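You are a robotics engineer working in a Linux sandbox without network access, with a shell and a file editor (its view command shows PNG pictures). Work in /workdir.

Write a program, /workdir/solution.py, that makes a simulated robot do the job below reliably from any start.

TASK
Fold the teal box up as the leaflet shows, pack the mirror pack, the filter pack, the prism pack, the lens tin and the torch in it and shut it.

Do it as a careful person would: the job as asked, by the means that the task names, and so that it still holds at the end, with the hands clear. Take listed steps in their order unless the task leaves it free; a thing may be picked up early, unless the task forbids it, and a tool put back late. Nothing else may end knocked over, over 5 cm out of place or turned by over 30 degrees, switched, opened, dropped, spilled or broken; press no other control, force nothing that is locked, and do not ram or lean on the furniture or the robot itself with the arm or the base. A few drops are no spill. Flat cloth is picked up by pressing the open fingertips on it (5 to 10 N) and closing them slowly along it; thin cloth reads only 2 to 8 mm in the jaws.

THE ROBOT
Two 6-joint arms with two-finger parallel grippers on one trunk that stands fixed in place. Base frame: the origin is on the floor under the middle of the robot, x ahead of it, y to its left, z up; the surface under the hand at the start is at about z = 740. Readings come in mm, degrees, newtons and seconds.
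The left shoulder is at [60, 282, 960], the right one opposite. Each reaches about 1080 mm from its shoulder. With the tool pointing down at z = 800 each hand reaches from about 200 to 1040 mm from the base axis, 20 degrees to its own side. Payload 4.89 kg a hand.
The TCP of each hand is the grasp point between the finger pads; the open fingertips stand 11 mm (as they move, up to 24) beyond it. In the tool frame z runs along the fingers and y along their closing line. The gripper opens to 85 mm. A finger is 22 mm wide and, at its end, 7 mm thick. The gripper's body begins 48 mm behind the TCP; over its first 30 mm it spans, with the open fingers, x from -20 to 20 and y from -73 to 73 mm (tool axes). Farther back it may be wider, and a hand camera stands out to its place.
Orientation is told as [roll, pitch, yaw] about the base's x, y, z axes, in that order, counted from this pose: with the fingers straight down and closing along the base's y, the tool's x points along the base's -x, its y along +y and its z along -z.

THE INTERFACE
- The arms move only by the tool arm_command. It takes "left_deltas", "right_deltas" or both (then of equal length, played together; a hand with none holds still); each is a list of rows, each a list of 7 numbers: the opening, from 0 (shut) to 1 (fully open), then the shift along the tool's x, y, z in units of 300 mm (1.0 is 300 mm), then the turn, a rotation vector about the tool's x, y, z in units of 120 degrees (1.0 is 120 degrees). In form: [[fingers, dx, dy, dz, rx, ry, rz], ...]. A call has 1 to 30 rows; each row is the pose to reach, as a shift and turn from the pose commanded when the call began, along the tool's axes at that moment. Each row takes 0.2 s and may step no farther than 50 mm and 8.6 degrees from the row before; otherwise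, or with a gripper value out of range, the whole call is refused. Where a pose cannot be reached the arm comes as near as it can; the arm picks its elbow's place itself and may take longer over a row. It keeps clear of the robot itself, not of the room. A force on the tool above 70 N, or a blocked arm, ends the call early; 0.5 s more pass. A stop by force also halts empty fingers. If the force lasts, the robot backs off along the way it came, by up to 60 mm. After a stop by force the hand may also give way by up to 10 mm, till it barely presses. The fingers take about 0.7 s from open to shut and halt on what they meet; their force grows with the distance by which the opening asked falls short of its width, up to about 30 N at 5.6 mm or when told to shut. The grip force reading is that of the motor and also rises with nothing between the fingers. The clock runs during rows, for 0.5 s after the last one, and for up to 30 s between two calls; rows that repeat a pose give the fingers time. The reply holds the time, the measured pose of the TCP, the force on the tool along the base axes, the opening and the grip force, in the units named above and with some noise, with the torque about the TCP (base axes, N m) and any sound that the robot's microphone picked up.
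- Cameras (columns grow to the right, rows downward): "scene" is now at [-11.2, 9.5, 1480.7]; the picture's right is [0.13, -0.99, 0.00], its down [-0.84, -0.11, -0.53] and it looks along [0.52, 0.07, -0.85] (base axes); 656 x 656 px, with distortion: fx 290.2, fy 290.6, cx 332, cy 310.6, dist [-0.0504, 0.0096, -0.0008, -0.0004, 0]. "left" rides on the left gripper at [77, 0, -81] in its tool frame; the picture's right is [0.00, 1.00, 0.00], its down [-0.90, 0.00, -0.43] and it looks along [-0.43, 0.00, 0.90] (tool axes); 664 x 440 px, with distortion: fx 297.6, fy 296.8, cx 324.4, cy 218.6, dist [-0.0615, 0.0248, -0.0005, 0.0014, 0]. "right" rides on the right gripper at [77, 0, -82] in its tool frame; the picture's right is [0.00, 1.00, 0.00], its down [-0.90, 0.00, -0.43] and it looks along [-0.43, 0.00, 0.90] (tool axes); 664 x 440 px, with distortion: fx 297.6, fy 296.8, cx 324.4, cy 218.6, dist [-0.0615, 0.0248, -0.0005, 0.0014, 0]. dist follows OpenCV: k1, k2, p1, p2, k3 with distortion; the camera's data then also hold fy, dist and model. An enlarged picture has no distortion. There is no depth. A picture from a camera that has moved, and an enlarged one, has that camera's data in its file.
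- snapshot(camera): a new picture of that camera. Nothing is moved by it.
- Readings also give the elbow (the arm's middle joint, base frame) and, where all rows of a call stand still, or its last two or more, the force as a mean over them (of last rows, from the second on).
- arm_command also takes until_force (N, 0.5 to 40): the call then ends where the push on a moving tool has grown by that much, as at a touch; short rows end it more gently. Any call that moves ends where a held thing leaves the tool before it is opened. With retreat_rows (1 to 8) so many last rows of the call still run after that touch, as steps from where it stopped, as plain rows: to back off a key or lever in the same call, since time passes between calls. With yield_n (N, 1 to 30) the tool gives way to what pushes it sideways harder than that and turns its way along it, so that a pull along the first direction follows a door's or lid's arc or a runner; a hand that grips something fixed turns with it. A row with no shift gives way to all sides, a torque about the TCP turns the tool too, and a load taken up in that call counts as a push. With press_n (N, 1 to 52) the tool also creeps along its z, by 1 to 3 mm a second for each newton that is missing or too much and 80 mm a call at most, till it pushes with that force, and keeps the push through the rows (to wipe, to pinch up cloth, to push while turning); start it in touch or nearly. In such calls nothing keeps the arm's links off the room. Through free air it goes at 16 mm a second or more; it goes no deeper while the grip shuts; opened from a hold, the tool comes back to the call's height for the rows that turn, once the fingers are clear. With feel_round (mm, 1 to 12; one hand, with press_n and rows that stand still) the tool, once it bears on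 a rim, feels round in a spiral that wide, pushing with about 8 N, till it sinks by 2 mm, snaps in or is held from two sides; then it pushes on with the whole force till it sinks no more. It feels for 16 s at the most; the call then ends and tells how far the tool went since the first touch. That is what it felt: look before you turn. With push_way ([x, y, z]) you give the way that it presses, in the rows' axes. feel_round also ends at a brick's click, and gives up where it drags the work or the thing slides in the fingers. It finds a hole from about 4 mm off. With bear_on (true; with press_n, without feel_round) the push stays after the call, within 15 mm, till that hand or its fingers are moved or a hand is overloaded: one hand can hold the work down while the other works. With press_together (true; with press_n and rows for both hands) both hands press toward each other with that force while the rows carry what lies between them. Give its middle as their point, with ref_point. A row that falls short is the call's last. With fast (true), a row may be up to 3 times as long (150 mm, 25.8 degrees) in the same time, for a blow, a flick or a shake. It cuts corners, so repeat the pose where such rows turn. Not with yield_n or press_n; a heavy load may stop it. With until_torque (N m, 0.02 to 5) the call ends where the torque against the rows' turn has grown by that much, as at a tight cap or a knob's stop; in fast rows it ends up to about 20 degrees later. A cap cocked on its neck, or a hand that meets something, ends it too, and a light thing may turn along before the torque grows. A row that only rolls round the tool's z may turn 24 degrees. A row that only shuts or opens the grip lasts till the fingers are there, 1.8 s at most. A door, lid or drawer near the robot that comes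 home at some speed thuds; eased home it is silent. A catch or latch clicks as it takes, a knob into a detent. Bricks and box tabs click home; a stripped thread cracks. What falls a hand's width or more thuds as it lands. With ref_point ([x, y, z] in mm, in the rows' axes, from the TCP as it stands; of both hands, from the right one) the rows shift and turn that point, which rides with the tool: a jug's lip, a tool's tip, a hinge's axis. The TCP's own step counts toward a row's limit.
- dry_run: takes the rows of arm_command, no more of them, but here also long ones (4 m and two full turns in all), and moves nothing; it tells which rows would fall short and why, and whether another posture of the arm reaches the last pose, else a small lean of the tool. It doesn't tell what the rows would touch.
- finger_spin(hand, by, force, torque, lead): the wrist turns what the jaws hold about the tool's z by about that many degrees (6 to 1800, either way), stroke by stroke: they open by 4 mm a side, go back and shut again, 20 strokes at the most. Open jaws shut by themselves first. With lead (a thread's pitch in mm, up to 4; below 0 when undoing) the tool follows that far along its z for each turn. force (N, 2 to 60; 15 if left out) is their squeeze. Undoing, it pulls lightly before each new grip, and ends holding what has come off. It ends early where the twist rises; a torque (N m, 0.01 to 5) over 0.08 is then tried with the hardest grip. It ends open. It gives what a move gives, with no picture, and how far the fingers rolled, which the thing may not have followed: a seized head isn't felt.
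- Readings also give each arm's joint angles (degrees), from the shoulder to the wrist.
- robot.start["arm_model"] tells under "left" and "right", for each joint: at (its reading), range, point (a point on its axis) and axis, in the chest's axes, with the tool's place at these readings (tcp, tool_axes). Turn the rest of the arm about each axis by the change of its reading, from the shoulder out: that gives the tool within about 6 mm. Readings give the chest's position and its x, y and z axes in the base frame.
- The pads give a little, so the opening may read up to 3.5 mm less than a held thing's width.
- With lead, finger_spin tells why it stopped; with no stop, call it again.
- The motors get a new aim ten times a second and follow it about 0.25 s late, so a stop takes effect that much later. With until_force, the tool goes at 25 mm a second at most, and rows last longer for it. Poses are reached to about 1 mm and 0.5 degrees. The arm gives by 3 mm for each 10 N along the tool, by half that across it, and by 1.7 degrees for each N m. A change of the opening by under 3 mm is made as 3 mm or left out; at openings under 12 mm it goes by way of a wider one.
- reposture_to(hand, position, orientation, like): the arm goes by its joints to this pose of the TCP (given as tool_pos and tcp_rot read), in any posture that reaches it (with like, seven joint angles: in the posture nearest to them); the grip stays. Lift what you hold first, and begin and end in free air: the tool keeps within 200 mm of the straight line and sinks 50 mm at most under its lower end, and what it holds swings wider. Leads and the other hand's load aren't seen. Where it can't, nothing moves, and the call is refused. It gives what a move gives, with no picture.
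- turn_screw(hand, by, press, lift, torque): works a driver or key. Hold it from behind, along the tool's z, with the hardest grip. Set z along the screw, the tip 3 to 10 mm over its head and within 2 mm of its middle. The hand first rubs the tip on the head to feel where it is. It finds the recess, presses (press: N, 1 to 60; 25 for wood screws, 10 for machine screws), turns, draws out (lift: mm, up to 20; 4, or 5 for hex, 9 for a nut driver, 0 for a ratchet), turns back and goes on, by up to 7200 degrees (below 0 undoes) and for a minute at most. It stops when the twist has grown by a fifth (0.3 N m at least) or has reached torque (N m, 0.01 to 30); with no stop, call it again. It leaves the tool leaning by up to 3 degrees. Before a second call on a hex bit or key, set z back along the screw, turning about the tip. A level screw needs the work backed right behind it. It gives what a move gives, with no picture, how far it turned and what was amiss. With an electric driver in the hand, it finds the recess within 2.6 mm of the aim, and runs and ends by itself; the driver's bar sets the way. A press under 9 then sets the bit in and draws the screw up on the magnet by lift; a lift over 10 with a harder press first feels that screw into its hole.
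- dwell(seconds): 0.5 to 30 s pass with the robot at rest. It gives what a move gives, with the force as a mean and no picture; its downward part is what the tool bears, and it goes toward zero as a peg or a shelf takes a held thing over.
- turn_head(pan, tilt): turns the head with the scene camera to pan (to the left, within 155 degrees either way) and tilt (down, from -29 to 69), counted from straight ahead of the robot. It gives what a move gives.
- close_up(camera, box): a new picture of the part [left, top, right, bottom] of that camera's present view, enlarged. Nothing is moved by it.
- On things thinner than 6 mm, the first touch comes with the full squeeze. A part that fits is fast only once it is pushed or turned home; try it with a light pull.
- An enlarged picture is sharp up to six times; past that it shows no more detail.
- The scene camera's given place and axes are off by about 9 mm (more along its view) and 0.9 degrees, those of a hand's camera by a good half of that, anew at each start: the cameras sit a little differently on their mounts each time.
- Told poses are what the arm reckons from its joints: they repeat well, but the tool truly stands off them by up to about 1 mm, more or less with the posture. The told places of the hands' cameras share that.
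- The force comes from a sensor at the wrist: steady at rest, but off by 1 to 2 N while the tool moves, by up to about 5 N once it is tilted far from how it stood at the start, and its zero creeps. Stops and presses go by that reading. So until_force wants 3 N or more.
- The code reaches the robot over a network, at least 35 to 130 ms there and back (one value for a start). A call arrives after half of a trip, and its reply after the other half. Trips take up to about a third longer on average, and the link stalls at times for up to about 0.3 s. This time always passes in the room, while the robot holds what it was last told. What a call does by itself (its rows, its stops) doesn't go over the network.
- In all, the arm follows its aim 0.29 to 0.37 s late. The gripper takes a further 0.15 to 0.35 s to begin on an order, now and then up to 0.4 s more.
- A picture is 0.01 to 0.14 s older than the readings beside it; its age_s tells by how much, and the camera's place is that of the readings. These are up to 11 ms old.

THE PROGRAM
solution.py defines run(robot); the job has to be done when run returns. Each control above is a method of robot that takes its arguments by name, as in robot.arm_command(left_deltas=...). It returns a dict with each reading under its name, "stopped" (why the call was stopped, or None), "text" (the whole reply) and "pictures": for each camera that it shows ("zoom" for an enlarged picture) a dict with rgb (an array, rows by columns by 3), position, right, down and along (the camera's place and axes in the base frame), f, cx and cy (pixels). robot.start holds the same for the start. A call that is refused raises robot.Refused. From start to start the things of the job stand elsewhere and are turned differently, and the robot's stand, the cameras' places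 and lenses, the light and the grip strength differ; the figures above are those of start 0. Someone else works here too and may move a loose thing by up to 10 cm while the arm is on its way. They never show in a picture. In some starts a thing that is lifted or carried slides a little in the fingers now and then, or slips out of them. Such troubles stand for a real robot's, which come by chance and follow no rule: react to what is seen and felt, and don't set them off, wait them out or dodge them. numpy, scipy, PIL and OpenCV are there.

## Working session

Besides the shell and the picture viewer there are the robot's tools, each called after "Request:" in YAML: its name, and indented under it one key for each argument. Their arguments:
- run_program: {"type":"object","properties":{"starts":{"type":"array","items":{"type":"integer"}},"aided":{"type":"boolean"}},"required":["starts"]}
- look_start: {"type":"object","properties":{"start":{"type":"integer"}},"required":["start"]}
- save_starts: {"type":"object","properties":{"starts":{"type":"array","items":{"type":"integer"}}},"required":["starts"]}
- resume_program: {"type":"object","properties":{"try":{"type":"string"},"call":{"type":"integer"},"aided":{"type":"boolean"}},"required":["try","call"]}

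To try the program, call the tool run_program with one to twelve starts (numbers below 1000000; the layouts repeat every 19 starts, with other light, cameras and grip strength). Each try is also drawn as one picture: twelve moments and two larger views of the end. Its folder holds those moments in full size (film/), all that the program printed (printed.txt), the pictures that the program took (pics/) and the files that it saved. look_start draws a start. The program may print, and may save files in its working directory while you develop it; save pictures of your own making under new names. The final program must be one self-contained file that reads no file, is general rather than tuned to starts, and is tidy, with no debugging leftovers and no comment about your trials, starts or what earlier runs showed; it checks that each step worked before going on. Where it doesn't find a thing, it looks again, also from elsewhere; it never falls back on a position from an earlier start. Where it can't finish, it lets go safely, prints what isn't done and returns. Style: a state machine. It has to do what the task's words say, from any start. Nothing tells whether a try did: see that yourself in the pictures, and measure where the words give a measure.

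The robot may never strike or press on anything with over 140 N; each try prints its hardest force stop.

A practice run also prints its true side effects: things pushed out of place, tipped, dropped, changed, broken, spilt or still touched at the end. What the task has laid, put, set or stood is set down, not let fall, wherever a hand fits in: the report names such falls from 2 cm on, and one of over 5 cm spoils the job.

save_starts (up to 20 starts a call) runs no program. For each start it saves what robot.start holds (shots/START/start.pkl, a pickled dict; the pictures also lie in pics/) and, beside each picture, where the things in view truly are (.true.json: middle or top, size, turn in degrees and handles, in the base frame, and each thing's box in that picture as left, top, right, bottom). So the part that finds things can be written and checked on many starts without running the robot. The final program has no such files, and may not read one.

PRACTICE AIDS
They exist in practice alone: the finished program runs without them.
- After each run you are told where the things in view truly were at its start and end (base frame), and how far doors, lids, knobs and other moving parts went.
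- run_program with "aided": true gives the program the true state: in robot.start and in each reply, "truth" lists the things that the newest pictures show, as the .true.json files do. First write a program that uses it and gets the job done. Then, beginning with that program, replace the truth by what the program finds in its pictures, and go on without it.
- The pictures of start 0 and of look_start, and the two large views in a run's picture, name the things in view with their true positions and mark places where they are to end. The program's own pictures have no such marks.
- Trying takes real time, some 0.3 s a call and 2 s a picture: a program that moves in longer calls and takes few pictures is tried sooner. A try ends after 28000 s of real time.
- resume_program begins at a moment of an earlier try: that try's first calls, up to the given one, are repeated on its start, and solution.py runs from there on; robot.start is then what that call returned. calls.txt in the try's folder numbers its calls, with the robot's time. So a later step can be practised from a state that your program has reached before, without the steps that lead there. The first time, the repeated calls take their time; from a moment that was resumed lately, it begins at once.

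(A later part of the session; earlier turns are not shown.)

```bash
cd /workdir && wc -l dev/final/*.py && cat dev/final/00_head.py dev/final/10_model.py dev/final/20_vision.py
```

```text
   63 dev/final/00_head.py
  119 dev/final/10_model.py
  197 dev/final/20_vision.py
   81 dev/final/30_goods.py
  178 dev/final/40_arms.py
  118 dev/final/50_poses.py
  650 dev/final/60_job.py
 1406 total
"""Fold the teal mailer box as its leaflet shows, pack the five goods in it and shut it.

Lengths are in mm, angles in degrees and forces in N.  The box frame has its origin on the
table under the middle of the box's floor: u points to the lid, v to the left and w up.
A hand's pose is that of the end of its shut fingertips.
"""
import itertools
import re
from collections import Counter, namedtuple
from enum import Enum

import cv2
import numpy as np
from scipy.optimize import least_squares
from scipy.spatial.transform import Rotation

TABLE = 740.0
HANDS = ("left", "right")
SIGN = {"left": 1, "right": -1}
OTHER = {"left": "right", "right": "left"}
X, Y, Z = np.eye(3)


# ---------------------------------------------------------------------------- geometry

def vec(*numbers):
    return np.array(numbers, float)


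def unit(v):
    return v / np.linalg.norm(v)


def cos_sin(angle):
    return np.cos(np.radians(angle)), np.sin(np.radians(angle))


def wrap(angle, period=360.0):
    return (angle + period / 2) % period - period / 2


def turn(axis, angle):
    """The rotation by an angle about a unit axis."""
    c, s = cos_sin(angle)
    x, y, z = axis
    return c * np.eye(3) + s * np.array([[0, -z, y], [z, 0, -x], [-y, x, 0]]) + (1 - c) * np.outer(axis, axis)


def rotation_vector(matrix):
    return np.degrees(Rotation.from_matrix(matrix).as_rotvec())


def rotation(vector):
    return Rotation.from_rotvec(np.radians(vector)).as_matrix()


def axes_from(x, z):
    """Tool axes with the fingers along z and the camera's side as near to x as can be."""
    z = unit(z)
    x = unit(x - z * (x @ z))
    return np.column_stack([x, np.cross(z, x), z])


# ---------------------------------------------------------------------------- the box

CARD = 2.8
HALF_LENGTH, HALF_WIDTH = 91.5, 86.5
WALL = 48.1
EAR_HINGE = 88.0
LID_HINGE = HALF_LENGTH + WALL
LID_LENGTH = 172.9
FLAP_HINGE = LID_HINGE + LID_LENGTH
WING_HINGE = 82.0
FRONT_EDGE, FLAP_EDGE = 195.3, 353.5

# A panel of the flat blank: the panel it hangs on, the way from the crease to the free edge,
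# its outline (ending on the crease) and the outline's edges that are creases, not cuts.
Panel = namedtuple("Panel", "parent out outline creases")


def blank_panels():
    def across(half):
        return half + [(u, -v) for u, v in reversed(half)]

    panels = {
        "floor": Panel(None, None, across([(-HALF_LENGTH, HALF_WIDTH), (HALF_LENGTH, HALF_WIDTH)]), (0, 1, 2)),
        "front wall": Panel("floor", -X, across([(-HALF_LENGTH, 88), (-139.3, 88)]), (1,)),
        "wall top": Panel("front wall", -X, across([(-139.3, 84), (-146.3, 84)]), (1,)),
        "inner wall": Panel("wall top", -X, across(
            [(-146.3, 84), (-192.5, 80.5), (-192.5, 67), (-FRONT_EDGE, 64), (-FRONT_EDGE, 32), (-192.5, 29)]), ()),
        "back wall": Panel("floor", X, across([(HALF_LENGTH, 88), (LID_HINGE, 88)]), (1,)),
        "lid": Panel("back wall", X, across([(LID_HINGE, WING_HINGE), (FLAP_HINGE, WING_HINGE)]), (0, 1, 2)),
        "flap": Panel("lid", X, across([(FLAP_HINGE, 78), (FLAP_EDGE, 65)]), ()),
    }
    side = [(-EAR_HINGE, HALF_WIDTH), (-EAR_HINGE, 134.8), (EAR_HINGE, 134.8), (EAR_HINGE, HALF_WIDTH)]
    wing = [(146.5, WING_HINGE), (153, 97), (170, 110.5), (193, 121.8), (292, 121.8), (307, WING_HINGE)]
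    for name, s in SIGN.items():
        panels[f"{name} side"] = Panel("floor", s * Y, [(u, s * v) for u, v in side], (0, 2))
        panels[f"{name} wing"] = Panel("lid", s * Y, [(u, s * v) for u, v in wing], ())
        for end, e, tip in (("front", -1, 147.5), ("back", 1, 144.5)):
            ear = [(EAR_HINGE, 90.5), (tip, 90.5), (tip, 122), (tip - 19, 133), (EAR_HINGE, 133)]
            panels[f"{name} {end} ear"] = Panel(f"{name} side", e * X, [(e * u, s * v) for u, v in ear], ())
    return panels


PANELS = blank_panels()
HINGES = [name for name in PANELS if name != "floor"]
PLACE = ["x", "y", "heading"]


def hangs_on(name, hinge):
    return name is not None and (name == hinge or hangs_on(PANELS[name].parent, hinge))


def contains(outline, points):
    """Which of the points lie in an outline."""
    (u0, v0), (u1, v1) = np.array(outline).T, np.roll(outline, -1, 0).T
    u, v = points[:, :1], points[:, 1:2]
    crossed = ((v0 > v) != (v1 > v)) & (u < u0 + (u1 - u0) * (v - v0) / (v1 - v0 + 1e-9))
    return crossed.sum(1) % 2 == 1


def sample_panels(spacing=7.0):
    """Points along all outlines: their panel, place, tangent and outward way, and whether they are on a cut."""
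    rows = []
    for index, panel in enumerate(PANELS.values()):
        corners = np.array([(u, v, 0.0) for u, v in panel.outline])
        for k, (a, b) in enumerate(zip(corners, np.roll(corners, -1, 0))):
            tangent = unit(b - a)
            outward = np.cross(tangent, Z)
            outward *= -1 if contains(panel.outline, ((a + b) / 2 + outward)[None])[0] else 1
            count = max(1, int(np.linalg.norm(b - a) / spacing))
            cut = k not in panel.creases and k < len(corners) - 1
            rows += [(index, a + (b - a) * (i + 0.5) / count, tangent, outward, cut) for i in range(count)]
    return [np.array(column) for column in zip(*rows)]


EDGE_PANEL, EDGE_POINT, EDGE_TANGENT, EDGE_OUTWARD, EDGE_CUT = sample_panels()


class Box(dict):
    """The box's place on the table and the angle of each crease, from flat."""

    def changed(self, values):
        return Box({**self, **values})

    @property
    def origin(self):
        return vec(self["x"], self["y"], TABLE)

    @property
    def axes(self):
        return turn(Z, self["heading"])

    def to_base(self, points):
        return np.asarray(points, float) @ self.axes.T + self.origin

    def to_box(self, points):
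        return (np.asarray(points, float) - self.origin) @ self.axes

    def frames(self):
        """For each panel, the rotation and shift that take its flat middle plane to the base frame."""
        frames = {}
        for name, panel in PANELS.items():
            if panel.parent is None:
                frames[name] = self.axes, self.origin + Z * CARD / 2
                continue
            axes, shift = frames[panel.parent]
            fold = turn(vec(panel.out[1], -panel.out[0], 0), self[name])
            crease = vec(*panel.outline[0], 0)
            frames[name] = axes @ fold, shift + axes @ (crease - fold @ crease)
        return tuple(np.array(part) for part in zip(*frames.values()))

    def outline_points(self):
        axes, shifts = self.frames()
        return each_times(axes[EDGE_PANEL], EDGE_POINT) + shifts[EDGE_PANEL]


def each_times(matrices, vectors):
    return np.einsum("nij,nj->ni", matrices, vectors)


# ---------------------------------------------------------------------------- seeing the box

class View:
    """A picture with its camera; mount is the correction (shift, turn) of the camera's told pose."""

    def __init__(self, camera, picture, mount=np.zeros(6)):
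        self.camera, self.picture = camera, picture
        self.rgb = np.asarray(picture["rgb"], np.float32)
        red, green, blue = cv2.split(cv2.GaussianBlur(self.rgb, (0, 0), 0.8))
        light = red + green + blue + 15
        self.green = 2 * green - red - blue
        self.teal = (((np.minimum(green, blue) - red) / light > 0.075) & (self.green / light > 0.09)
                     & (blue > 0.72 * green))
        self.wood = (red - blue) / light > 0.11
        self.dark = (light < 190) & ~self.teal
        self.set_mount(mount)

    def set_mount(self, mount):
        told = np.column_stack([self.picture[key] for key in ("right", "down", "along")])
        self.axes = told @ rotation(mount[3:])
        self.position = self.picture["position"] + told @ mount[:3]

    def project(self, points):
        lens = self.picture
        local = (points - self.position) @ self.axes
        x, y = (np.clip(local[..., k] / np.maximum(local[..., 2], 1.0), -1.8, 1.8) for k in (0, 1))
        k1, k2, p1, p2, k3 = lens.get("dist", np.zeros(5))
        r2 = x * x + y * y
        gain = 1 + r2 * (k1 + r2 * (k2 + r2 * k3))
        x, y = (x * gain + 2 * p1 * x * y + p2 * (r2 + 2 * x * x),
                y * gain + 2 * p2 * x * y + p1 * (r2 + 2 * y * y))
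        return np.stack([lens["f"] * x + lens["cx"], lens.get("fy", lens["f"]) * y + lens["cy"]], -1)

    def shows(self, pixels, margin=4):
        size = np.array(self.rgb.shape[1::-1])
        return ((pixels > margin) & (pixels < size - 1 - margin)).all(-1)


def sample(image, pixels):
    """An image's values at pixels of any shape; zero outside it."""
    grid = pixels.reshape(-1, pixels.shape[-2], 2).astype(np.float32)
    values = cv2.remap(np.asarray(image, np.float32), grid, None, cv2.INTER_LINEAR)
    return values.reshape(pixels.shape[:-1] + image.shape[2:])


def search_place(view, box, reach, swing):
    """The place, within a reach and swing of the box's, at which its shape covers most teal and least table."""
    evidence = cv2.GaussianBlur(view.teal.astype(np.float32) - view.wood, (0, 0), 1.0)
    shape = box.to_box(box.outline_points())
    middles = np.array([shape[EDGE_PANEL == k].mean(0) for k in range(len(PANELS))])[EDGE_PANEL]
    shape = (shape + 0.15 * (middles - shape))[::6]
    step, turn_step = max(reach / 16, 8.0), 6.0
    while step > 1:
        offsets = np.arange(-reach, reach + 0.1, step)
        shifts = box.origin + np.array([(x, y, 0) for x in offsets for y in offsets])
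        headings = box["heading"] + np.arange(-swing, swing + 0.1, turn_step)
        scores = np.array([sample(evidence, view.project(shifts[:, None] + shape @ turn(Z, h).T)).mean(1)
                           for h in headings])
        best = np.argwhere(scores >= scores.max() - 0.002)
        i, j = best[len(best) // 2]
        box = box.changed({"x": shifts[j, 0], "y": shifts[j, 1], "heading": wrap(headings[i])})
        reach, swing, step, turn_step = 1.5 * step, 1.5 * turn_step, step / 2, turn_step / 2
    return box, scores.max()


def meets_card(frames, eye, points, own, before):
    """Which rays from the eye through the points meet another panel, up to this far beyond the point."""
    rays = points - eye
    limit = 1 + before / np.linalg.norm(rays, axis=1)
    met = np.zeros(len(points), bool)
    for index, (panel, axes, shift) in enumerate(zip(PANELS.values(), *frames)):
        start, ways = (eye - shift) @ axes, rays @ axes
        reach = -start[2] / np.where(np.abs(ways[:, 2]) < 1e-6, 1e-6, ways[:, 2])
        met |= (own != index) & (reach > 0) & (reach < limit) & contains(panel.outline, start + ways * reach[:, None])
    return met


# Points of panels and where a view shows them; the normals are a pixel long, and longer in close views.
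Edges = namedtuple("Edges", "panel flat pixel normal")


def expected_edges(view, box, hinge="floor"):
    """Where the view should show the teal end, on the panels that hang on a hinge."""
    frames = box.frames()
    chosen = np.array([hangs_on(name, hinge) for name in PANELS])[EDGE_PANEL]
    panel, cut = EDGE_PANEL[chosen], EDGE_CUT[chosen]
    axes = frames[0][panel]
    middle = each_times(axes, EDGE_POINT[chosen]) + frames[1][panel]
    tangent, outward = each_times(axes, EDGE_TANGENT[chosen]), each_times(axes, EDGE_OUTWARD[chosen])
    to_eye = view.position - middle
    facing = (axes[:, :, 2] * to_eye).sum(1) / np.linalg.norm(to_eye, axis=1)
    face = np.sign(facing)[:, None] * CARD / 2
    point = middle + axes[:, :, 2] * face
    pixel = view.project(point)
    along = view.project(point + tangent) - pixel
    length = np.linalg.norm(along, axis=1)
    normal = along[:, ::-1] * (1, -1) / (length[:, None] + 1e-9)
    rim_in_view = (outward * to_eye).sum(1) > 0
    beyond = point + 2.5 * outward - 2 * axes[:, :, 2] * face * rim_in_view[:, None]
    normal *= np.sign((normal * (view.project(beyond) - pixel)).sum(1))[:, None]
    rim = (normal * (view.project(middle - axes[:, :, 2] * face) - pixel)).sum(1)
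    normal *= np.maximum(1, 300 / np.linalg.norm(to_eye, axis=1))[:, None]
    behind_finger = sample(view.dark, pixel[:, None] - normal[:, None] * vec(3, 6)[:, None]).min(1) > 0.5
    keep = (view.shows(pixel) & ~behind_finger & (length > 0.25) & (np.abs(facing) > 0.15)
            & ~meets_card(frames, view.position, point, panel, -0.5)
            & (cut & (rim > 1.0) | ~meets_card(frames, view.position, beyond, panel, 1000.0))
            & (cut | ~rim_in_view))
    return Edges(panel[keep], (EDGE_POINT[chosen] + Z * face)[keep], pixel[keep], normal[keep])


def find_edges(view, edges, reach):
    """For each expected edge, how far along its normal the teal ends, and how clearly (0 to 1)."""
    if not len(edges.pixel):
        return np.zeros(0), np.zeros(0)
    steps = np.arange(-reach - 2, reach + 2.1, 0.5)
    lines = edges.pixel[:, None] + edges.normal[:, None] * steps[:, None]
    tangent = edges.normal[:, None, ::-1] * (1, -1)
    profile = np.mean([sample(view.green, lines + k * tangent) for k in (-1.5, 0, 1.5)], 0)
    drop = profile[:, :-4] - profile[:, 4:]
    inside = sample(view.teal, lines[:, :-8])
    clarity = np.clip(2.5 * drop[:, 2:-2] / (np.abs(profile[:, :-8]) + 15), 0, None) * inside
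    peak = (drop[:, 2:-2] >= drop[:, 1:-3]) & (drop[:, 2:-2] > drop[:, 3:-1])
    offsets = steps[4:-4]
    merit = peak * np.minimum(clarity, 1) * (1 - 0.4 * (offsets / reach) ** 2)
    rows, best = np.arange(len(lines)), merit.argmax(1)
    before, at, after = (drop[rows, best + 2 + k] for k in (-1, 0, 1))
    fine = np.clip(0.25 * (after - before) / np.maximum(2 * at - before - after, 1e-3), -0.25, 0.25)
    return offsets[best] + fine, np.clip((merit[rows, best] - 0.2) / 0.5, 0, 1)


def agreement(views, box, hinge="floor", reach=2.0):
    """How clearly each expected edge of what hangs on a hinge is there."""
    return np.concatenate([find_edges(view, expected_edges(view, box, hinge), reach)[1] for view in views])


def best_match(views, boxes, hinge="floor", reach=2.0):
    return max(boxes, key=lambda box: (agreement(views, box, hinge, reach) - 0.4).sum())


def fit(views, box, hinges=(), mounts=None, reaches=(16, 10, 6, 4, 2, 2)):
    """Fit the box's place and these creases to the edges in the views; given mounts are fitted too, in place."""
    names = PLACE + list(hinges)
    cameras = sorted({view.camera for view in views}) if mounts is not None else []
    first = np.array([box[name] for name in names] + [0.0] * 6 * len(cameras))
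    spread = np.array([100.0] * 3 + [8.0] * len(hinges) + ([6.0] * 3 + [0.6] * 3) * len(cameras))
    values = np.concatenate([first[:len(names)]] + [mounts[camera] for camera in cameras])

    def apply(values):
        for camera, mount in zip(cameras, values[len(names):].reshape(-1, 6)):
            mounts[camera] = mount
        for view in views if cameras else ():
            view.set_mount(mounts[view.camera])
        return box.changed(dict(zip(names, values)))

    def positions(values, found):
        axes, shifts = apply(values).frames()
        pixels = np.vstack([view.project(each_times(axes[edges.panel], edges.flat) + shifts[edges.panel])
                            for view, edges in zip(views, found)])
        normals = np.vstack([edges.normal for edges in found])
        return (pixels * normals).sum(1) / (normals ** 2).sum(1)

    for reach in reaches:
        found = [expected_edges(view, apply(values)) for view in views]
        offset, clarity = (np.concatenate(part) for part in
                           zip(*(find_edges(view, edges, reach) for view, edges in zip(views, found))))
        now = positions(values, found)
        slopes = np.column_stack([(positions(values + 0.05 * e, found) - now) / 0.05 for e in np.eye(len(values))])
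        step = np.zeros(len(values))
        for scale in (reach, reach / 2, reach / 4, reach / 4):
            weight = clarity / (1 + ((offset - slopes @ step) / scale) ** 2)
            step = np.linalg.solve((slopes.T * weight) @ slopes + np.diag(spread ** -2.0),
                                   (slopes.T * weight) @ offset + (first - values) / spread ** 2)
        values = values + step
    return apply(values)


def measure(views, box, expected):
    """The box as the views show it, where these creases were just to be bent to the expected angles."""
    hinges = list(expected)
    box = best_match(views, [fit(views, guess, hinges) for guess in (box.changed(expected), box)])
    for hinge in hinges:
        if (agreement(views, box, hinge) - 0.6).sum() < 0:
            guess = best_match(views, [box.changed({hinge: angle}) for angle in range(-20, 115, 3)], hinge, 4.0)
            box = best_match(views, [box, fit(views, guess, hinges, reaches=(6, 4, 2))])
    return box


def obstructed(views, points):
    """Which points of the table are in some view, and in none of them bare wood or card."""
    shown, bare = False, False
    for view in views:
        pixels = view.project(points)
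        shown |= view.shows(pixels) & (sample(view.dark, pixels) < 0.5)
        bare |= sample(cv2.blur(np.float32(view.wood | view.teal), (5, 5)), pixels) > 0.5
    return shown & ~bare
```

```bash
cd /workdir && cat dev/final/30_goods.py dev/final/40_arms.py dev/final/50_poses.py
```

```text
# ---------------------------------------------------------------------------- seeing the goods

TRAY = TABLE + 4

# A good's size, its colour (hue, spread of hue, least saturation; none for the tin) and its spot in the box.
Good = namedtuple("Good", "length width height colour spot")
GOODS = {
    "mirror pack": Good(55, 40, 18, (218, 17, 0.30), (52, 35)),
    "filter pack": Good(50, 36, 17, (53, 10, 0.35), (-43, 37)),
    "prism pack": Good(56, 26, 22, (135, 22, 0.20), (4, -4)),
    "lens tin": Good(46, 46, 19, None, (55, -33)),
    "torch": Good(62, 26, 18, (358, 14, 0.30), (-39, -40)),
}

# The middle of the face that a good rests on, the heading of its length and the good as it lies.
Sighting = namedtuple("Sighting", "middle heading good")
WAYS = np.column_stack(cos_sin(np.arange(0, 360, 10)))


def find_good(view, good, near, reach):
    """Where a good is, on the level and within reach of a point; None where the view doesn't show it."""
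    on_its_side = good._replace(width=good.height, height=good.width)
    for good in (good, on_its_side) if good.colour else (good,):
        steps = np.arange(-reach - good.length, reach + good.length + 1.0)
        grid = np.stack(np.broadcast_arrays(near[0] + steps, near[1] + steps[:, None], near[2] + good.height), -1)
        picture = cv2.cvtColor(sample(view.rgb, view.project(grid)) / 255, cv2.COLOR_RGB2HSV)
        found = find_pack(picture, good, view.position - grid[0, 0]) if good.colour else find_tin(picture, good)
        if found:
            return Sighting(grid[0, 0] + vec(found[0], found[1], -good.height), found[2], good)
    return None


def resting_point(view, sighting):
    """The point under a good, on the table where there is wood round it and else on the tray."""
    ring = sighting.middle + np.column_stack([WAYS, np.zeros(len(WAYS))]) * 0.6 * sighting.good.length
    return vec(*sighting.middle[:2], TABLE if sample(view.wood, view.project(ring)).mean() > 0.4 else TRAY)


def find_pack(picture, good, eye):
    """The coloured patch of a top view, if any, whose hull is that of the pack seen from the eye."""
    hue, spread, least = good.colour
    mask = (np.abs(wrap(picture[..., 0] - hue)) < spread) & (picture[..., 1] > least) & (picture[..., 2] > 0.12)
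    mask = cv2.morphologyEx(mask.astype(np.uint8), cv2.MORPH_CLOSE, np.ones((3, 3)))
    mask = cv2.morphologyEx(mask, cv2.MORPH_OPEN, np.ones((3, 3)))
    corners = np.array(list(itertools.product((-0.5, 0.5), repeat=2))) * (good.length, good.width)

    def misfit(place, extent):
        top = place[:2] + corners @ turn(Z, place[2])[:2, :2].T
        foot = top + (eye[:2] - top) * good.height / (eye[2] + good.height)
        error = (np.vstack([top, foot]) @ WAYS.T).max(0) - extent
        return error - 0.5 * error.mean()

    fits = []
    for contour in cv2.findContours(mask, cv2.RETR_EXTERNAL, cv2.CHAIN_APPROX_SIMPLE)[0]:
        hull = cv2.convexHull(contour)
        if 0.6 < cv2.contourArea(hull) / (good.length * good.width) < 2.5:
            extent = (hull[:, 0] @ WAYS.T).max(0)
            fits += [least_squares(misfit, [*hull[:, 0].mean(0), heading], args=(extent,))
                     for heading in (0, 45, 90, 135)]
    best = min(fits, key=lambda result: result.cost, default=None)
    return tuple(best.x) if best and np.sqrt(np.mean(best.fun ** 2)) < 2.5 else None


def find_tin(picture, good):
    """The place in a top view, if any, where a rim runs all round a colourless, lettered lid."""
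    light = cv2.GaussianBlur(np.log(picture[..., 2] + 0.05), (0, 0), 0.8)
    slope = np.stack(np.gradient(light)[::-1], -1)
    rim = np.zeros_like(light)
    for x, y in WAYS:
        across = np.abs(slope @ np.float32([x, y])) - 1.5 * np.abs(slope @ np.float32([-y, x]))
        across = np.clip(across / 0.03, -0.3, 1)
        for radius in good.width / 2 - vec(0.5, 1.5, 2.5, 3.5):
            shift = np.float32([[1, 0, -radius * x], [0, 1, -radius * y]])
            rim += cv2.warpAffine(across, shift, light.shape) / (4 * len(WAYS))
    plain = cv2.blur(((picture[..., 1] < 0.25) & (picture[..., 2] > 0.3)).astype(np.float32), (29, 29))
    letters = cv2.blur(cv2.morphologyEx(light, cv2.MORPH_BLACKHAT, np.ones((7, 7))), (19, 19))
    score = cv2.GaussianBlur(rim, (0, 0), 0.7) * (plain > 0.7) * (letters > 0.04)
    row, column = np.unravel_index(score.argmax(), score.shape)
    return (column, row, None) if score.max() > 0.25 else None


# ---------------------------------------------------------------------------- moving the hands

TIP = 24.0
OPEN = 85.0
HALF_FINGER = 11.0
FINGER_SPAN = 92.0
GIVE = 0.4
DOWN = np.diag([-1.0, 1.0, -1.0])

Pose = namedtuple("Pose", "tip axes opening")


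class Trouble(Exception):
    """A step did not go as it should."""


def setback(opening):
    """How far the fingertips draw back from their shut place as they open."""
    return 57 * (0.995 - np.sqrt(1 - (opening / 114 - 0.101) ** 2))


def fingers_at(point, axes, opening):
    """The pose whose opened fingertips lie to both sides of a point."""
    return Pose(point + axes[:, 2] * setback(opening), axes, opening)


def upright(yaw, lean=0.0, toward=0.0):
    """Tool axes with the fingers down and the hand leaning toward a heading."""
    return turn(turn(Z, toward) @ Y, lean) @ turn(Z, yaw) @ DOWN


def shifted(pose, shift):
    return pose._replace(tip=pose.tip + shift)


def backed(pose, distance):
    return shifted(pose, -distance * pose.axes[:, 2])


def at_height(pose, z):
    return pose._replace(tip=vec(pose.tip[0], pose.tip[1], z))


def between(a, b, part):
    return Pose(a.tip + part * (b.tip - a.tip), a.axes @ rotation(part * rotation_vector(a.axes.T @ b.axes)), b.opening)


def from_shoulder(hand, point):
    return point[:2] - (60.0, 420.0 * SIGN[hand])


def bearing(hand, point):
    """The tool's yaw over a point when the wrist is in the middle of its range."""
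    x, y = from_shoulder(hand, point)
    return np.degrees(np.arctan2(y, x) + SIGN[hand] * np.arcsin(min(1, 133 / np.hypot(x, y))))


def wrist_yaw(hand, pose):
    """The tool's yaw, counted on from the middle of the wrist's range."""
    q = pose.axes @ DOWN
    middle = bearing(hand, pose.tip)
    return middle + wrap(np.degrees(np.arctan2(q[1, 0] - q[0, 1], q[0, 0] + q[1, 1])) - middle)


def route(hand, start, goal, height):
    """The way to a pose at a height, with the wrist turning inside its range."""
    ends = [at_height(pose, max(height, pose.tip[2])) for pose in (start, goal)]
    yaws = [wrist_yaw(hand, pose) for pose in ends]
    middle = between(*(pose._replace(axes=turn(Z, -yaw) @ pose.axes) for pose, yaw in zip(ends, yaws)), 0.5)
    return [ends[0], middle._replace(axes=turn(Z, np.mean(yaws)) @ middle.axes), ends[1], goal]


class Arms:
    """Moves the hands through poses of the base frame and keeps what is commanded and what was read."""

    def __init__(self, robot):
        self.robot, self.reading = robot, robot.start
        self.pose = {hand: self.measured(hand) for hand in HANDS}
        self.clicks = 0

    def measured(self, hand):
        axes = Rotation.from_euler("xyz", self.reading[f"{hand}_tcp_rot"], degrees=True).as_matrix() @ DOWN
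        return Pose(self.reading[f"{hand}_tool_pos"] + TIP * axes[:, 2], axes, min(OPEN, self.opening(hand)))

    def opening(self, hand):
        return self.reading[f"{hand}_opening"]

    def force(self, hand):
        return vec(*self.reading[f"{hand}_wrist_force"])

    def note(self, reply):
        self.reading = reply
        self.clicks += sum(line.count("click") for line in reply["text"].splitlines() if "heard" in line)
        return reply

    def resync(self, hand):
        self.pose[hand] = self.measured(hand)._replace(opening=self.pose[hand].opening)

    def deltas(self, rows):
        def row(start, pose):
            shift = start.axes.T @ (backed(pose, TIP).tip - backed(start, TIP).tip) / 300
            return [float(n) for n in (pose.opening / OPEN, *shift, *rotation_vector(start.axes.T @ pose.axes) / 120)]

        return {f"{hand}_deltas": [row(self.pose[hand], pose) for pose in poses] for hand, poses in rows.items()}

    def rows(self, ways, step, swing):
        """The ways, cut into rows of at most a step and a swing, the hands in time with each other."""
        rows = {hand: [self.pose[hand]] for hand in ways}
        for goals in zip(*ways.values()):
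            legs = [(poses[-1], goal) for poses, goal in zip(rows.values(), goals)]
            size = max(max(np.linalg.norm(b.tip - a.tip) / step,
                           np.linalg.norm(rotation_vector(a.axes.T @ b.axes)) / swing) for a, b in legs)
            count = max(1, int(np.ceil(size - 0.01)))
            for poses, (a, b) in zip(rows.values(), legs):
                poses += [between(a, b, (k + 1) / count) for k in range(count)]
        return {hand: poses[1:] for hand, poses in rows.items()}

    def move(self, ways, step=40.0, swing=8.0, rest=0):
        """Take each hand along its way; a stop because the fingers lost touch with something is passed over."""
        rows = self.rows({hand: way + way[-1:] * rest for hand, way in ways.items()}, step, swing)
        stops = 0
        while any(rows.values()):
            part = {hand: poses[:20] for hand, poses in rows.items()}
            reply = self.note(self.robot.arm_command(**self.deltas(part)))
            stop = reply["stopped"]
            if not stop and "out of reach" not in reply["text"]:
                self.pose.update({hand: poses[-1] for hand, poses in part.items()})
                rows = {hand: poses[20:] for hand, poses in rows.items()}
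                continue
            for hand in HANDS if stop else ways:
                self.resync(hand)
            stops += 1
            if "left the tool" not in (stop or "") or stops > 5:
                raise Trouble(stop or "a pose is out of reach")
            done = int(re.search(r"row (\d+)|$", stop).group(1) or 0)
            rows = self.rows({hand: poses[done:] or poses[-1:] for hand, poses in rows.items()}, step, swing)

    def touch(self, hand, goal, force=3.0):
        """Go straight toward a pose till something is felt; tells whether it was."""
        start = self.pose[hand]
        rows = self.rows({hand: [goal]}, max(4.0, np.linalg.norm(goal.tip - start.tip) / 29), 8.0)
        stop = self.note(self.robot.arm_command(**self.deltas(rows), until_force=force))["stopped"]
        way = goal.tip - start.tip
        self.pose[hand] = between(start, goal, (self.measured(hand).tip - start.tip) @ way / (way @ way) if stop else 1)
        if stop and "as was asked" not in stop:
            self.resync(hand)
            raise Trouble(stop)
        return bool(stop)

    def bear_down(self, hand, force):
        """Press straight down with a force, and keep pressing till the hand is moved."""
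        down = [float(n) for n in -self.pose[hand].axes[2]]
        rows = self.deltas({hand: [self.pose[hand]] * 3})
        self.note(self.robot.arm_command(**rows, press_n=force, bear_on=True, push_way=down))

    def grip(self, hand, opening):
        self.move({hand: [self.pose[hand]._replace(opening=opening)]}, rest=1)
        return self.opening(hand)

    def rise(self, hand, height):
        """Lift a hand straight up out of touch, and take up its pose afresh if it has strayed from the commanded."""
        if self.pose[hand].tip[2] < height - 1:
            clear = at_height(self.pose[hand], min(height, self.pose[hand].tip[2] + 25))
            self.move({hand: [between(self.pose[hand], clear, 0.5), clear, at_height(clear, height)]}, rest=1)
        if np.linalg.norm(self.measured(hand).tip - self.pose[hand].tip) > 2.5:
            self.resync(hand)

    def travel(self, hand, goal, height):
        self.rise(hand, height)
        self.move({hand: route(hand, self.pose[hand], goal, height)[1:]}, step=45, rest=1)

    def can_reach(self, ways):
        return "short" not in self.robot.dry_run(**self.deltas(ways))["text"]

    def wait(self, seconds):
        self.note(self.robot.dwell(seconds=seconds))


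# ---------------------------------------------------------------------------- poses in the box frame

def placed(box, pose):
    """A pose of the box frame in the base frame."""
    return Pose(box.to_base(pose.tip), box.axes @ pose.axes, pose.opening)


def holding_pose(u, v, toward, lean):
    """The shut fingertips on the box's floor, the hand leaning out of the other's way."""
    return Pose(vec(u, v, CARD + HALF_FINGER * cos_sin(lean)[1]), upright(toward + 180, lean, toward), 0.0)


class Crease(namedtuple("Crease", "point out length camera_side")):
    """A crease of the flat blank, on whose panel the open hand works with the narrow faces of both fingers."""

    def pose(self, first, second=None):
        """The fingertips at these (distance, height) from the crease."""
        first, second = (self.out * distance + Z * height for distance, height in (first, second or first))
        y = -self.camera_side * unit(FINGER_SPAN * np.cross(Z, self.out) + first - second)
        x = unit(np.cross(Z, y))
        middle = self.point + (first + second) / 2 + self.out * HALF_FINGER
        return fingers_at(middle, np.column_stack([x, y, np.cross(x, y)]), OPEN)

    def under(self, angle, radius, drop):
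        """The fingertips under the panel's edge as it swings up."""
        c, s = cos_sin(angle)
        return self.pose((radius * c + s * CARD / 2, radius * s - drop))

    def over(self, angle, radius, height=0.0):
        """The fingertips on the outside of a panel that is bent past the upright about a crease at a height."""
        c, s = cos_sin(angle)
        return self.pose((radius * c + s * CARD / 2, height + radius * s + (1 - c) * CARD / 2))


def side_crease(side, u=0.0):
    return Crease(vec(u, SIGN[side] * HALF_WIDTH, 0), SIGN[side] * Y, 48.3, 1)


FRONT_CREASE = Crease(-HALF_LENGTH * X, -X, FRONT_EDGE - HALF_LENGTH, 1)
LID_CREASE = Crease(LID_HINGE * X, X, FLAP_EDGE - LID_HINGE, -1)


def ear_pose(side, end, angle, last):
    """The shut fingers behind an ear of a raised side, turned as they are to be at the last angle."""
    def way(angle):
        c, s = cos_sin(angle)
        return vec(end * c, -SIGN[side] * s, 0)

    push, normal = way(last + 90), way(angle + 90)
    axes = axes_from(-push, 0.09 * push - Z)
    thickness = HALF_FINGER * abs(axes[:, 0] @ normal) + 13 * abs(axes[:, 1] @ normal) + CARD / 2
    return Pose(vec(end * EAR_HINGE, SIGN[side] * 87.5, 15) + 42 * way(angle) - thickness * normal, axes, 0.0)


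# The inner pad's u, the fingertips' w and the opening that roll the inner wall down.
ROLL = [(-100, 82, 60), (-63, 71, 55), (-55, 55, 50), (-54.5, 42.4, 44), (-59.6, 32.5, 35), (-61, 20, 32),
        (-65, 13, 28), (-70, 10, 23), (-75, 10, 18), (-80, 10, 13)]


def astride_pose(u, w, opening):
    """The fingers astride the front wall, the inner one's pad at u."""
    return fingers_at(vec(u - opening / 2, -10, w), upright(90), opening)


def lid_frame(wall, lid):
    """The middle of the lid's crease, the way along the lid and the way off its inner face."""
    c, s = cos_sin(wall)
    crease = vec(HALF_LENGTH + WALL * c, 0, CARD / 2 + WALL * s)
    c, s = cos_sin(wall + lid)
    return crease, vec(c, 0, s), vec(-s, 0, c)


def wing_pinch(side, wall, lid, angle, opening, slant):
    """A wing at an angle between the pads, the hand slanting toward the lid's free end."""
    crease, along, inward = lid_frame(wall, lid)
    out = vec(*cos_sin(angle)) @ (SIGN[side] * Y, inward)
    c, s = cos_sin(slant)
    tip = crease + 120 * along + SIGN[side] * WING_HINGE * Y + (14 + HALF_FINGER * s) * out
    return Pose(tip, axes_from(out, -c * out - s * along), opening)


def flap_pinch(wall, lid, angle, opening):
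    """The flap at an angle between the pads, the hand slanting to the left."""
    crease, along, inward = lid_frame(wall, lid)
    out = vec(*cos_sin(angle)) @ (along, inward)
    c, s = cos_sin(35)
    return Pose(crease + LID_LENGTH * along + 20 * Y + (14 + HALF_FINGER * s) * out,
                axes_from(Y, -c * out - s * Y), opening)


def corner_pose(crease, out, inward, up, angle, depth, slant):
    """One fingertip on the lid's outside and one on that of a tab, which hangs on a crease at an angle."""
    c, s = cos_sin(angle)
    reach = depth * c + s * CARD / 2
    c, s = cos_sin(35)
    opening = (depth + CARD / 2) / s
    across, down = out * c + inward * s, inward * c - out * s
    middle = crease + out * (reach - opening * c) - inward * CARD / 2 + across * opening / 2
    c, s = cos_sin(slant)
    return fingers_at(middle - 9 * abs(s) * down, axes_from(up * c + down * s, down * c - up * s), opening)


def wing_corner(side, wall, lid, angle, slant=0.0, place=120.0):
    crease, along, inward = lid_frame(wall, lid)
    out = SIGN[side] * Y
    return corner_pose(crease + place * along + WING_HINGE * out, out, inward, along, angle, 25, slant)


def flap_corner(wall, lid, angle):
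    crease, along, inward = lid_frame(wall, lid)
    return corner_pose(crease + LID_LENGTH * along - 30 * Y, along, inward, -Y, angle, 26, 35)


def back_stop_pose(u, w):
    """The open fingers behind the back wall."""
    return fingers_at(vec(u + 10, -10, w), upright(0, 25, 0), OPEN)
```

```bash
cd /workdir && sed -n 1,380p dev/final/60_job.py
```

```text
# ---------------------------------------------------------------------------- the job

SIDES = [f"{side} side" for side in HANDS]
WINGS = [f"{side} wing" for side in HANDS]
EARS = [(side, end) for side in ("right", "left") for end in ("front", "back")]
FOLDING_PLACE = (515.0, 288.0)
PACKING_PLACE = (440.0, 290.0)
SETTING_TIME = 10
LEAST_WIDTH = 10


class Job:
    """The robot's skills with the box, and what is known of the box and the goods."""

    def __init__(self, robot):
        self.robot, self.arms = robot, Arms(robot)
        self.mounts = {hand: np.zeros(6) for hand in HANDS}
        self.box, self.expected, self.table_views = None, {}, []
        self.packed, self.astray, self.misses = set(), {}, Counter()

    # ------------------------------------------------------------------------ moving about the box

    def placed(self, pose):
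        return placed(self.box, pose)

    def go(self, hand, *poses, **how):
        self.arms.move({hand: [self.placed(pose) for pose in poses]}, **how)

    def go_both(self, *pairs, **how):
        self.arms.move({hand: [self.placed(pose) for pose in way] for hand, way in zip(HANDS, zip(*pairs))}, **how)

    def headroom(self):
        return max(self.box.outline_points()[:, 2].max() + 50, TABLE + 110)

    def travel(self, hand, pose, height=None):
        self.arms.travel(hand, self.placed(pose), self.headroom() if height is None else TABLE + height)

    def park(self, hand):
        x, y = (450, 570) if hand == "left" else (440, min(self.box["y"], 290) - 350)
        pose = Pose(vec(x, y, TABLE + 190), upright(bearing(hand, self.box.origin)), OPEN)
        self.arms.travel(hand, pose, self.headroom() if hand == "left" else TABLE + 130)

    def clear_hands(self):
        """Park the right hand; the left one goes first where it is over it."""
        if self.arms.pose["right"].tip[2] < min(TABLE + 100, self.arms.pose["left"].tip[2]):
            self.park("left")
        self.park("right")

    def let_go(self):
        """Free both hands of whatever they pinch or press; a good is set down first."""
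        for hand in HANDS:
            pose, width = self.arms.pose[hand], self.arms.opening(hand)
            if pose.opening == 0 and width > LEAST_WIDTH:
                self.arms.touch(hand, at_height(pose, TABLE))
            if pose.opening == 0 and width > 1.5:
                self.arms.grip(hand, max(30.0, width + 8))
            self.arms.move({hand: [backed(self.arms.pose[hand], 45)]}, step=15, rest=1)
            self.arms.resync(hand)

    # ------------------------------------------------------------------------ looking

    def view(self, camera):
        picture = self.robot.snapshot(camera=camera)["pictures"][camera]
        return View(camera, picture, self.mounts.get(camera, np.zeros(6)))

    def view_from(self, hand, tip, yaw, height=None):
        middle = bearing(hand, tip)
        pose = Pose(tip, upright(middle + np.clip(wrap(yaw - middle), -155, 155)), OPEN)
        self.arms.travel(hand, pose, height or tip[2])
        return self.view(hand)

    def search_table(self, box):
        """Roughly where the box is, by the head's camera; the head turns where it doesn't see it."""
        for pan in (None, 15, 40, -10):
            if pan is not None:
                self.arms.note(self.robot.turn_head(pan=pan, tilt=58))
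            found, score = search_place(self.view("scene"), box.changed({"x": 520, "y": 200}), 400, 180)
            if score > 0.55:
                return found
        raise Trouble("the box is not in sight")

    def find_blank(self):
        """Find the flat blank, and from views of it how the cameras sit on the hands."""
        box = self.box = self.search_table(Box(dict.fromkeys(PLACE + HINGES, 0.0)))
        self.park("right")
        views = [self.view_from("left", box.to_base((75, 0, 290)), box["heading"] - 90)]
        x, y, _ = box.to_base((FLAP_EDGE - FRONT_EDGE) * X)
        guesses = box, box.changed({"x": x, "y": y, "heading": wrap(box["heading"] + 180)})
        box = best_match(views, [fit(views, search_place(views[0], guess, 120, 18)[0]) for guess in guesses], reach=4.0)
        views += [self.view_from("left", box.to_base((150, 0, 200)), box["heading"]),
                  self.view_from("left", box.to_base((0, 0, 220)), box["heading"] + 90)]
        self.park("left")
        middle = box.to_base(50 * X)
        views += [self.view_from("right", middle + (-20, -140, 250), 90),
                  self.view_from("right", middle + (-60, -60, 190), 0),
                  self.view_from("right", box.to_base((-60, -80, 100)), 20)]
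        box = fit(views, box, mounts=self.mounts)
        if min(agreement([view], box).mean() for view in views) < 0.7:
            raise Trouble("the views of the blank don't agree")
        self.box, self.table_views = box, views

    def inspect(self):
        """Clear the hands and measure the box: its place, the creases just worked on and what is in it."""
        self.clear_hands()
        for _ in range(3):
            shape = self.box.to_box(self.box.changed(self.expected).outline_points())
            (front, _, _), (back, _, top) = shape.min(0), shape.max(0)
            height = max(240, top + 60, self.headroom() - TABLE)
            views = [self.view_from("left", self.box.to_base(((front + back) / 2, 25, height)), self.box["heading"] - 90),
                     self.view_from("left", self.box.to_base((front + 115, 0, height)), self.box["heading"])]
            box = measure(views, self.box, self.expected)
            if agreement(views, box).mean() < 0.6:
                box = measure(views, search_place(views[0], self.box, 130, 42)[0], self.expected)
            if agreement(views, box).mean() >= 0.6:
                self.box, self.expected = box, {}
                self.check_goods(views)
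                return
            self.park("left")
            self.box = self.search_table(self.box)
        raise Trouble("the box doesn't look as it should")

    def confirm(self, hand):
        """Check, from where a hand is about to work, that the box has not been moved."""
        views = [self.view(hand)]
        guesses = self.box, search_place(views[0], self.box, 100, 12)[0]
        near, far = (fit(views, guess, reaches=(8, 5, 3)) for guess in guesses)
        box = far if agreement(views, far, reach=3.0).sum() > 1.3 * agreement(views, near, reach=3.0).sum() else near
        if agreement(views, box, reach=3.0).mean() < 0.25 or np.linalg.norm(box.origin - self.box.origin) > 10:
            raise Trouble("the box is not where it was")

    def check_goods(self, views):
        """Note which goods the views show on their spots in the open box, and which lie astray in it."""
        self.astray = {}
        if self.box["flap"] < 50 or self.box["back wall"] > 65:
            return
        for name, view in itertools.product(GOODS, views):
            sighting = find_good(view, GOODS[name], self.box.to_base(CARD * Z), 75)
            if sighting and np.abs(self.box.to_box(sighting.middle)[:2]).max() < 80:
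                self.astray[name] = sighting
        for name, sighting in list(self.astray.items()):
            self.packed.discard(name)
            if self.is_on_spot(sighting) or self.misses[name] > 3:
                self.packed.add(name)
                del self.astray[name]

    def is_on_spot(self, sighting):
        askew = 0 if sighting.heading is None else wrap(sighting.heading - self.box["heading"], 180)
        return np.linalg.norm(self.box.to_box(sighting.middle)[:2] - sighting.good.spot) < 9 and abs(askew) < 20

    # ------------------------------------------------------------------------ moving the box

    def is_at(self, place):
        return np.linalg.norm(self.box.origin[:2] - place) < 10 and abs(self.box["heading"]) < 4

    def finger_room(self, box, crease):
        """How much of the table, where the fingers come down beside a flat panel, is taken."""
        spots = [crease.point + crease.out * (crease.length + d) + np.cross(Z, crease.out) * t
                 for d in range(8, 42, 6) for t in range(-60, 61, 10)]
        return obstructed(self.table_views, box.to_base(spots)).mean()

    def second_side_place(self):
        """The folding place, or one farther left where the right hand would have no room there."""
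        def crowding(place):
            return round(self.finger_room(self.box.changed(dict(zip(PLACE, (*place, 0)))), side_crease("right")), 2)

        places = [vec(*FOLDING_PLACE) + vec(-4, 16) * k for k in range(4)]
        return places[0] if self.box["right side"] > 72 else min(places, key=crowding)

    def sliding_way(self, place, pinch):
        """The box's places on a way to a place that sweeps over least of what else is on the table."""
        start, goal = vec(*(self.box[key] for key in PLACE)), vec(*place, 0)
        shape = self.box.to_box(self.box.outline_points()) * (1.04, 1.08, 0)

        def way(x, y, turned):
            via = vec(*(start + goal)[:2] / 2 + (x, y), start[2] * (1 - turned))
            stations = np.vstack([np.linspace(start, via, 6)[1:], np.linspace(via, goal, 6)[1:]])
            return [self.box.changed(dict(zip(PLACE, station))) for station in stations]

        def cost(via):
            boxes = way(*via)
            nearest = min(np.linalg.norm(from_shoulder("left", box.to_base(pinch.tip))) for box in boxes)
            swept = obstructed(self.table_views, np.array([box.to_base(shape) for box in boxes])).sum()
            return swept + max(0, 320 - nearest) * 10 + np.hypot(*via[:2]) / 20 + 6 * abs(via[2] - 0.5)

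        return way(*min(itertools.product((-50, 0, 50), (0, 40, 80), (0.1, 0.5, 0.9)), key=cost))

    def slide_box(self, place):
        """Take the box by a raised side and slide it to a place."""
        side = "left" if self.box["left side"] > 70 else "right"
        lean = 30 * cos_sin(self.box[f"{side} side"])[0]
        pinch = Pose(vec(40, SIGN[side] * (HALF_WIDTH + 0.5), 18), upright(0), 0.0)
        beside = shifted(pinch, SIGN[side] * lean * Y)._replace(opening=32.0)
        self.travel("left", shifted(beside, 60 * Z))
        self.confirm("left")
        self.go("left", shifted(beside, 40 * Z))
        if self.arms.touch("left", self.placed(beside), 4.0):
            raise Trouble("the fingers don't get astride the side")
        self.go("left", pinch, rest=1)
        if not 1.5 < self.arms.opening("left") < 6:
            raise Trouble("the side is not in the fingers")
        boxes = self.sliding_way(place, pinch)
        self.box = boxes[-1]
        way = [placed(box, shifted(pinch, 2 * Z)) for box in boxes] + [self.placed(pinch)]
        self.arms.move({"left": way}, step=20, swing=5)
        self.arms.grip("left", 32.0)

    # ------------------------------------------------------------------------ folding

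    def hold_down(self, holder, hold, force, hover):
        """Pin the floor with one hand and bring the other to hover over its work."""
        worker = OTHER[holder]
        goals = {holder: shifted(hold, 60 * Z), worker: hover}
        for hand in HANDS:
            self.travel(hand, goals[hand], None if hand == "left" else 130)
        if not self.arms.touch(holder, self.placed(shifted(hold, -6 * Z)), 4.0):
            raise Trouble("the floor of the box is not felt")
        if abs(self.arms.pose[holder].tip[2] - TABLE - hold.tip[2]) > 4:
            raise Trouble("the finger has met something else than the floor")
        self.arms.bear_down(holder, force)
        self.confirm(worker)

    def pry_up(self, hand, crease, angle, push):
        """Get both fingertips under a panel's edge; returns the crease as felt and how far in they are.

        One finger lifts the edge by friction while the other waits on the table, then they change over.
        """
        edge = crease.length
        self.go(hand, crease.pose((edge + 7, 12)))
        if not self.arms.touch(hand, self.placed(crease.pose((edge + 7, -5)))):
            raise Trouble("the table is not felt")
        level = self.arms.pose[hand].tip[2] - self.placed(crease.pose((edge + 7, 0))).tip[2]
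        if level > 2.2:
            raise Trouble("the fingers have come down on something")
        crease = crease._replace(point=crease.point + level * Z)
        near, far = edge - push * GIVE, edge + 4
        if edge * cos_sin(angle)[1] > 5:
            self.go(hand, crease.pose((near, 0.5)), step=3)
            return crease, near
        self.go(hand, crease.pose((edge + 5, -0.4), (edge + 12, 0.8)), step=4, rest=1)
        unloaded = self.arms.force(hand)
        self.go(hand, crease.pose((near, -0.4), (far, 0.8)), step=2, rest=1)
        felt = (self.arms.force(hand) - unloaded) @ self.box.axes @ crease.out
        slack = np.clip((push - felt) * GIVE, -1.5, 2.5)
        near, far = near - slack, far - slack
        self.go(hand, crease.pose((near, -0.4), (far, 0.8)), step=1, rest=1)
        self.go(hand, crease.pose((near, 6), (far, 0.5)), step=1, rest=1)
        self.go(hand, crease.pose((near, 6), (near, 0.5)), crease.pose((far, 6), (near, 0.5)), step=1, swing=1.5, rest=1)
        self.go(hand, crease.pose((far, 0.5), (near, 0.5)), crease.pose((near, 0.5)), step=1, swing=1.5, rest=1)
        return crease, near

    def side_plan(self, lifter, side, u):
        crease = side_crease(side, u)
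        return lifter, side, crease, holding_pose(u / 2, -30 * SIGN[side], -90 * SIGN[side], 20)

    def raise_first_side(self):
        """Raise the side that has room beside it and that the arms reach where the blank lies."""
        plans = [self.side_plan("left" if (self.box.axes @ Y)[1] * SIGN[side] > 0 else "right", side, u)
                 for side in HANDS for u in (0, 28, -28)]

        def cost(plan):
            lifter, _, crease, _ = plan
            reach = np.linalg.norm(from_shoulder(lifter, self.box.to_base(crease.pose((55, 0)).tip)))
            return 20 * self.finger_room(self.box, crease) + abs(crease.point[0]) / 200 + abs(reach - 560) / 1000

        for hand in HANDS:
            self.park(hand)
        for lifter, side, crease, hold in sorted(plans, key=cost):
            poses = {lifter: [crease.pose((55, 130)), crease.pose((62, -5)), crease.over(152, 40)],
                     OTHER[lifter]: [shifted(hold, 60 * Z), hold, hold]}
            ways = {hand: route(hand, self.arms.pose[hand], self.placed(way[0]), TABLE + 130)[1:]
                    + [self.placed(pose) for pose in way[1:]] for hand, way in poses.items()}
            if self.arms.can_reach(ways):
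                return self.raise_side(lifter, side, crease, hold)
        raise Trouble("no side of the blank is in reach")

    def raise_second_side(self):
        side = min(HANDS, key=lambda side: self.box[f"{side} side"])
        self.raise_side(*self.side_plan(side, side, 0))

    def raise_side(self, hand, side, crease, hold):
        """Lift a side and bend it far past the upright, so that it springs back to stand."""
        self.expected = {f"{side} side": 86, f"{side} front ear": -12, f"{side} back ear": -12}
        self.hold_down(OTHER[hand], hold, 30, crease.pose((55, 130)))
        crease, radius = self.pry_up(hand, crease, self.box[f"{side} side"], 11)
        self.go(hand, *(crease.under(angle, radius, 5.5) for angle in range(10, 51, 5)), crease.pose((12, 30)), step=4)
        self.go(hand, *(crease.over(angle, 40.3) for angle in (*range(90, 147, 8), 152)), step=6, rest=1)
        self.arms.wait(SETTING_TIME)
        self.go(hand, *(crease.over(angle, 40.3) for angle in range(152, 89, -10)),
                crease.pose((15, 38)), crease.pose((30, 42)), crease.pose((30, 90)), step=12)

    def open_ears(self):
        return [(side, end) for side, end in EARS if self.box[f"{side} {end} ear"] < 68]

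    def fold_ears(self):
        """Sweep the open ears of one side inward."""
        hand = self.open_ears()[0][0]
        ends = [end for side, end in self.open_ears() if side == hand]
        self.expected = {f"{hand} side": 84, **{f"{hand} {end} ear": 83 for end in ends}}
        hover = Pose(vec(0, SIGN[hand] * 130, 170), upright(-90 * SIGN[hand]), OPEN)
        self.hold_down(OTHER[hand], holding_pose(0, -30 * SIGN[hand], -90 * SIGN[hand], 20), 25, hover)
        for end in ends:
            way, last = (-1, 137) if end == "front" else (1, 145)
            self.travel(hand, ear_pose(hand, way, -40, last), 75)
            self.go(hand, *(ear_pose(hand, way, angle, last) for angle in (*range(-24, last, 12), last)), step=10, rest=1)
            self.arms.wait(SETTING_TIME)
            self.go(hand, *(ear_pose(hand, way, angle, last) for angle in (*range(last, 62, -15), 62)), step=15)
        self.travel(hand, Pose(vec(0, SIGN[hand] * 170, 110), upright(0), 0.0), 75)

    def raise_front_wall(self):
        """Lift the front wall and bend its top over the ears."""
        self.expected = {"front wall": 52, "wall top": 31, "inner wall": 16}
        self.hold_down("left", holding_pose(35, 30, 70, 25), 30, FRONT_CREASE.pose((110, 130)))
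        crease, radius = self.pry_up("right", FRONT_CREASE, self.box["front wall"], 8)
        angles = (6, 10, 14, 18, 22, 28, 34, 40, 50, 60, 70, 80, 90)
        radii = np.interp(angles, (6, 22), (radius, crease.length - 2))
        self.go("right", *(crease.under(a, radius, 6 + a / 12) for a, radius in zip(angles, radii)), step=6)
        self.go("right", *(crease.over(angle, 44, 47.8) for angle in (110, 135, 160, 180)), step=6, rest=1)
        self.arms.wait(SETTING_TIME)
        self.go("right", *(crease.over(angle, 44, 47.8) for angle in (160, 135, 110)),
                crease.pose((10, 90)), crease.pose((55, 85)), crease.pose((65, 120)), step=12)

    def front_stands(self):
        return self.box["front wall"] > 80 and self.box["wall top"] + self.box["inner wall"] > 160

    def front_is_locked(self):
        return self.front_stands() and (self.arms.clicks >= 2 or self.box["wall top"] > 86)

    def roll_front_wall(self):
        """Roll the inner wall down between the fingers, then press its tabs into their slots."""
        self.expected = {"front wall": 89, "wall top": 89, "inner wall": 90}
        self.hold_down("left", holding_pose(35, 30, 70, 25), 35, Pose(vec(-130, -30, 170), upright(90), OPEN))
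        if not self.front_stands():
            self.roll_inner_wall()
        for v in (-10, -48, -10):
            top = Pose(vec(-88, v, 62), upright(90), 0.0)
            self.go("right", shifted(top, 18 * Z), rest=2)
            self.go("right", top)
            self.go("right", shifted(top, -24 * Z), step=2, rest=3)
            self.arms.rise("right", TABLE + 80)
            if self.arms.clicks >= 2:
                break

    def roll_inner_wall(self):
        """The tabs drag on the floor at the end, so the hand helps the fingers by pulling till the wall is shut."""
        self.arms.clicks = 0
        edge = self.box.to_box(self.box.outline_points()[EDGE_PANEL == list(PANELS).index("inner wall")])
        u, _, w = edge[edge[:, 2].argmax()]
        self.go("right", astride_pose(u - 25, 130, 60), astride_pose(u - 25, min(w - 14, 80), 60))
        self.go("right", *(astride_pose(*stage) for stage in ROLL[:2]), step=12, rest=1)
        for stage in ROLL[2:]:
            self.go("right", astride_pose(*stage), step=4, rest=1)
        for pull in (0, 2, 4, 6, 8, 10):
            self.go("right", astride_pose(-85.5 - pull, 9, 5), step=2, rest=4)
            if self.arms.opening("right") < 11:
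                break
        shut = self.arms.opening("right") < 12.5
        self.go("right", astride_pose(-85.5, 9, 5), step=2)
        self.arms.grip("right", 34.0)
        self.arms.rise("right", TABLE + 85)
        if not shut:
            raise Trouble("the inner wall doesn't go home")
        self.box = self.box.changed({f"{side} {part}": 89 for side in HANDS for part in ("side", "front ear")})

    def hold_for_lid(self, hover):
        self.hold_down("right", holding_pose(-28, -30, -105, 25), 35, hover)

    def hold_under_lid(self):
        height = self.headroom() - TABLE + 10
        self.hold_for_lid(Pose(vec(140, 60, max(height, 200)), upright(-90), OPEN))

    def lift_lid(self):
        """Bend the lid up off the table, so that its wings can be pinched."""
        self.expected = {"back wall": 0, "lid": 23, "flap": 1}
        self.hold_for_lid(LID_CREASE.pose((LID_CREASE.length - 30, 170)))
        crease, radius = self.pry_up("left", LID_CREASE, self.box["lid"], 7)
        angles = (3, 6, 9, 12, 16, 20, 25, 30, 35, 40, 46, 52, 58, 62)
        self.go("left", *(crease.under(a, radius, 6 + max(0, a - 25) / 2) for a in angles), step=15, rest=1)
        self.arms.wait(SETTING_TIME)
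        self.go("left", *(crease.under(angle, crease.length, 22) for angle in (55, 45, 35, 25)),
                crease.pose((crease.length + 12, 75)), crease.pose((crease.length + 12, 150)), step=25)
```

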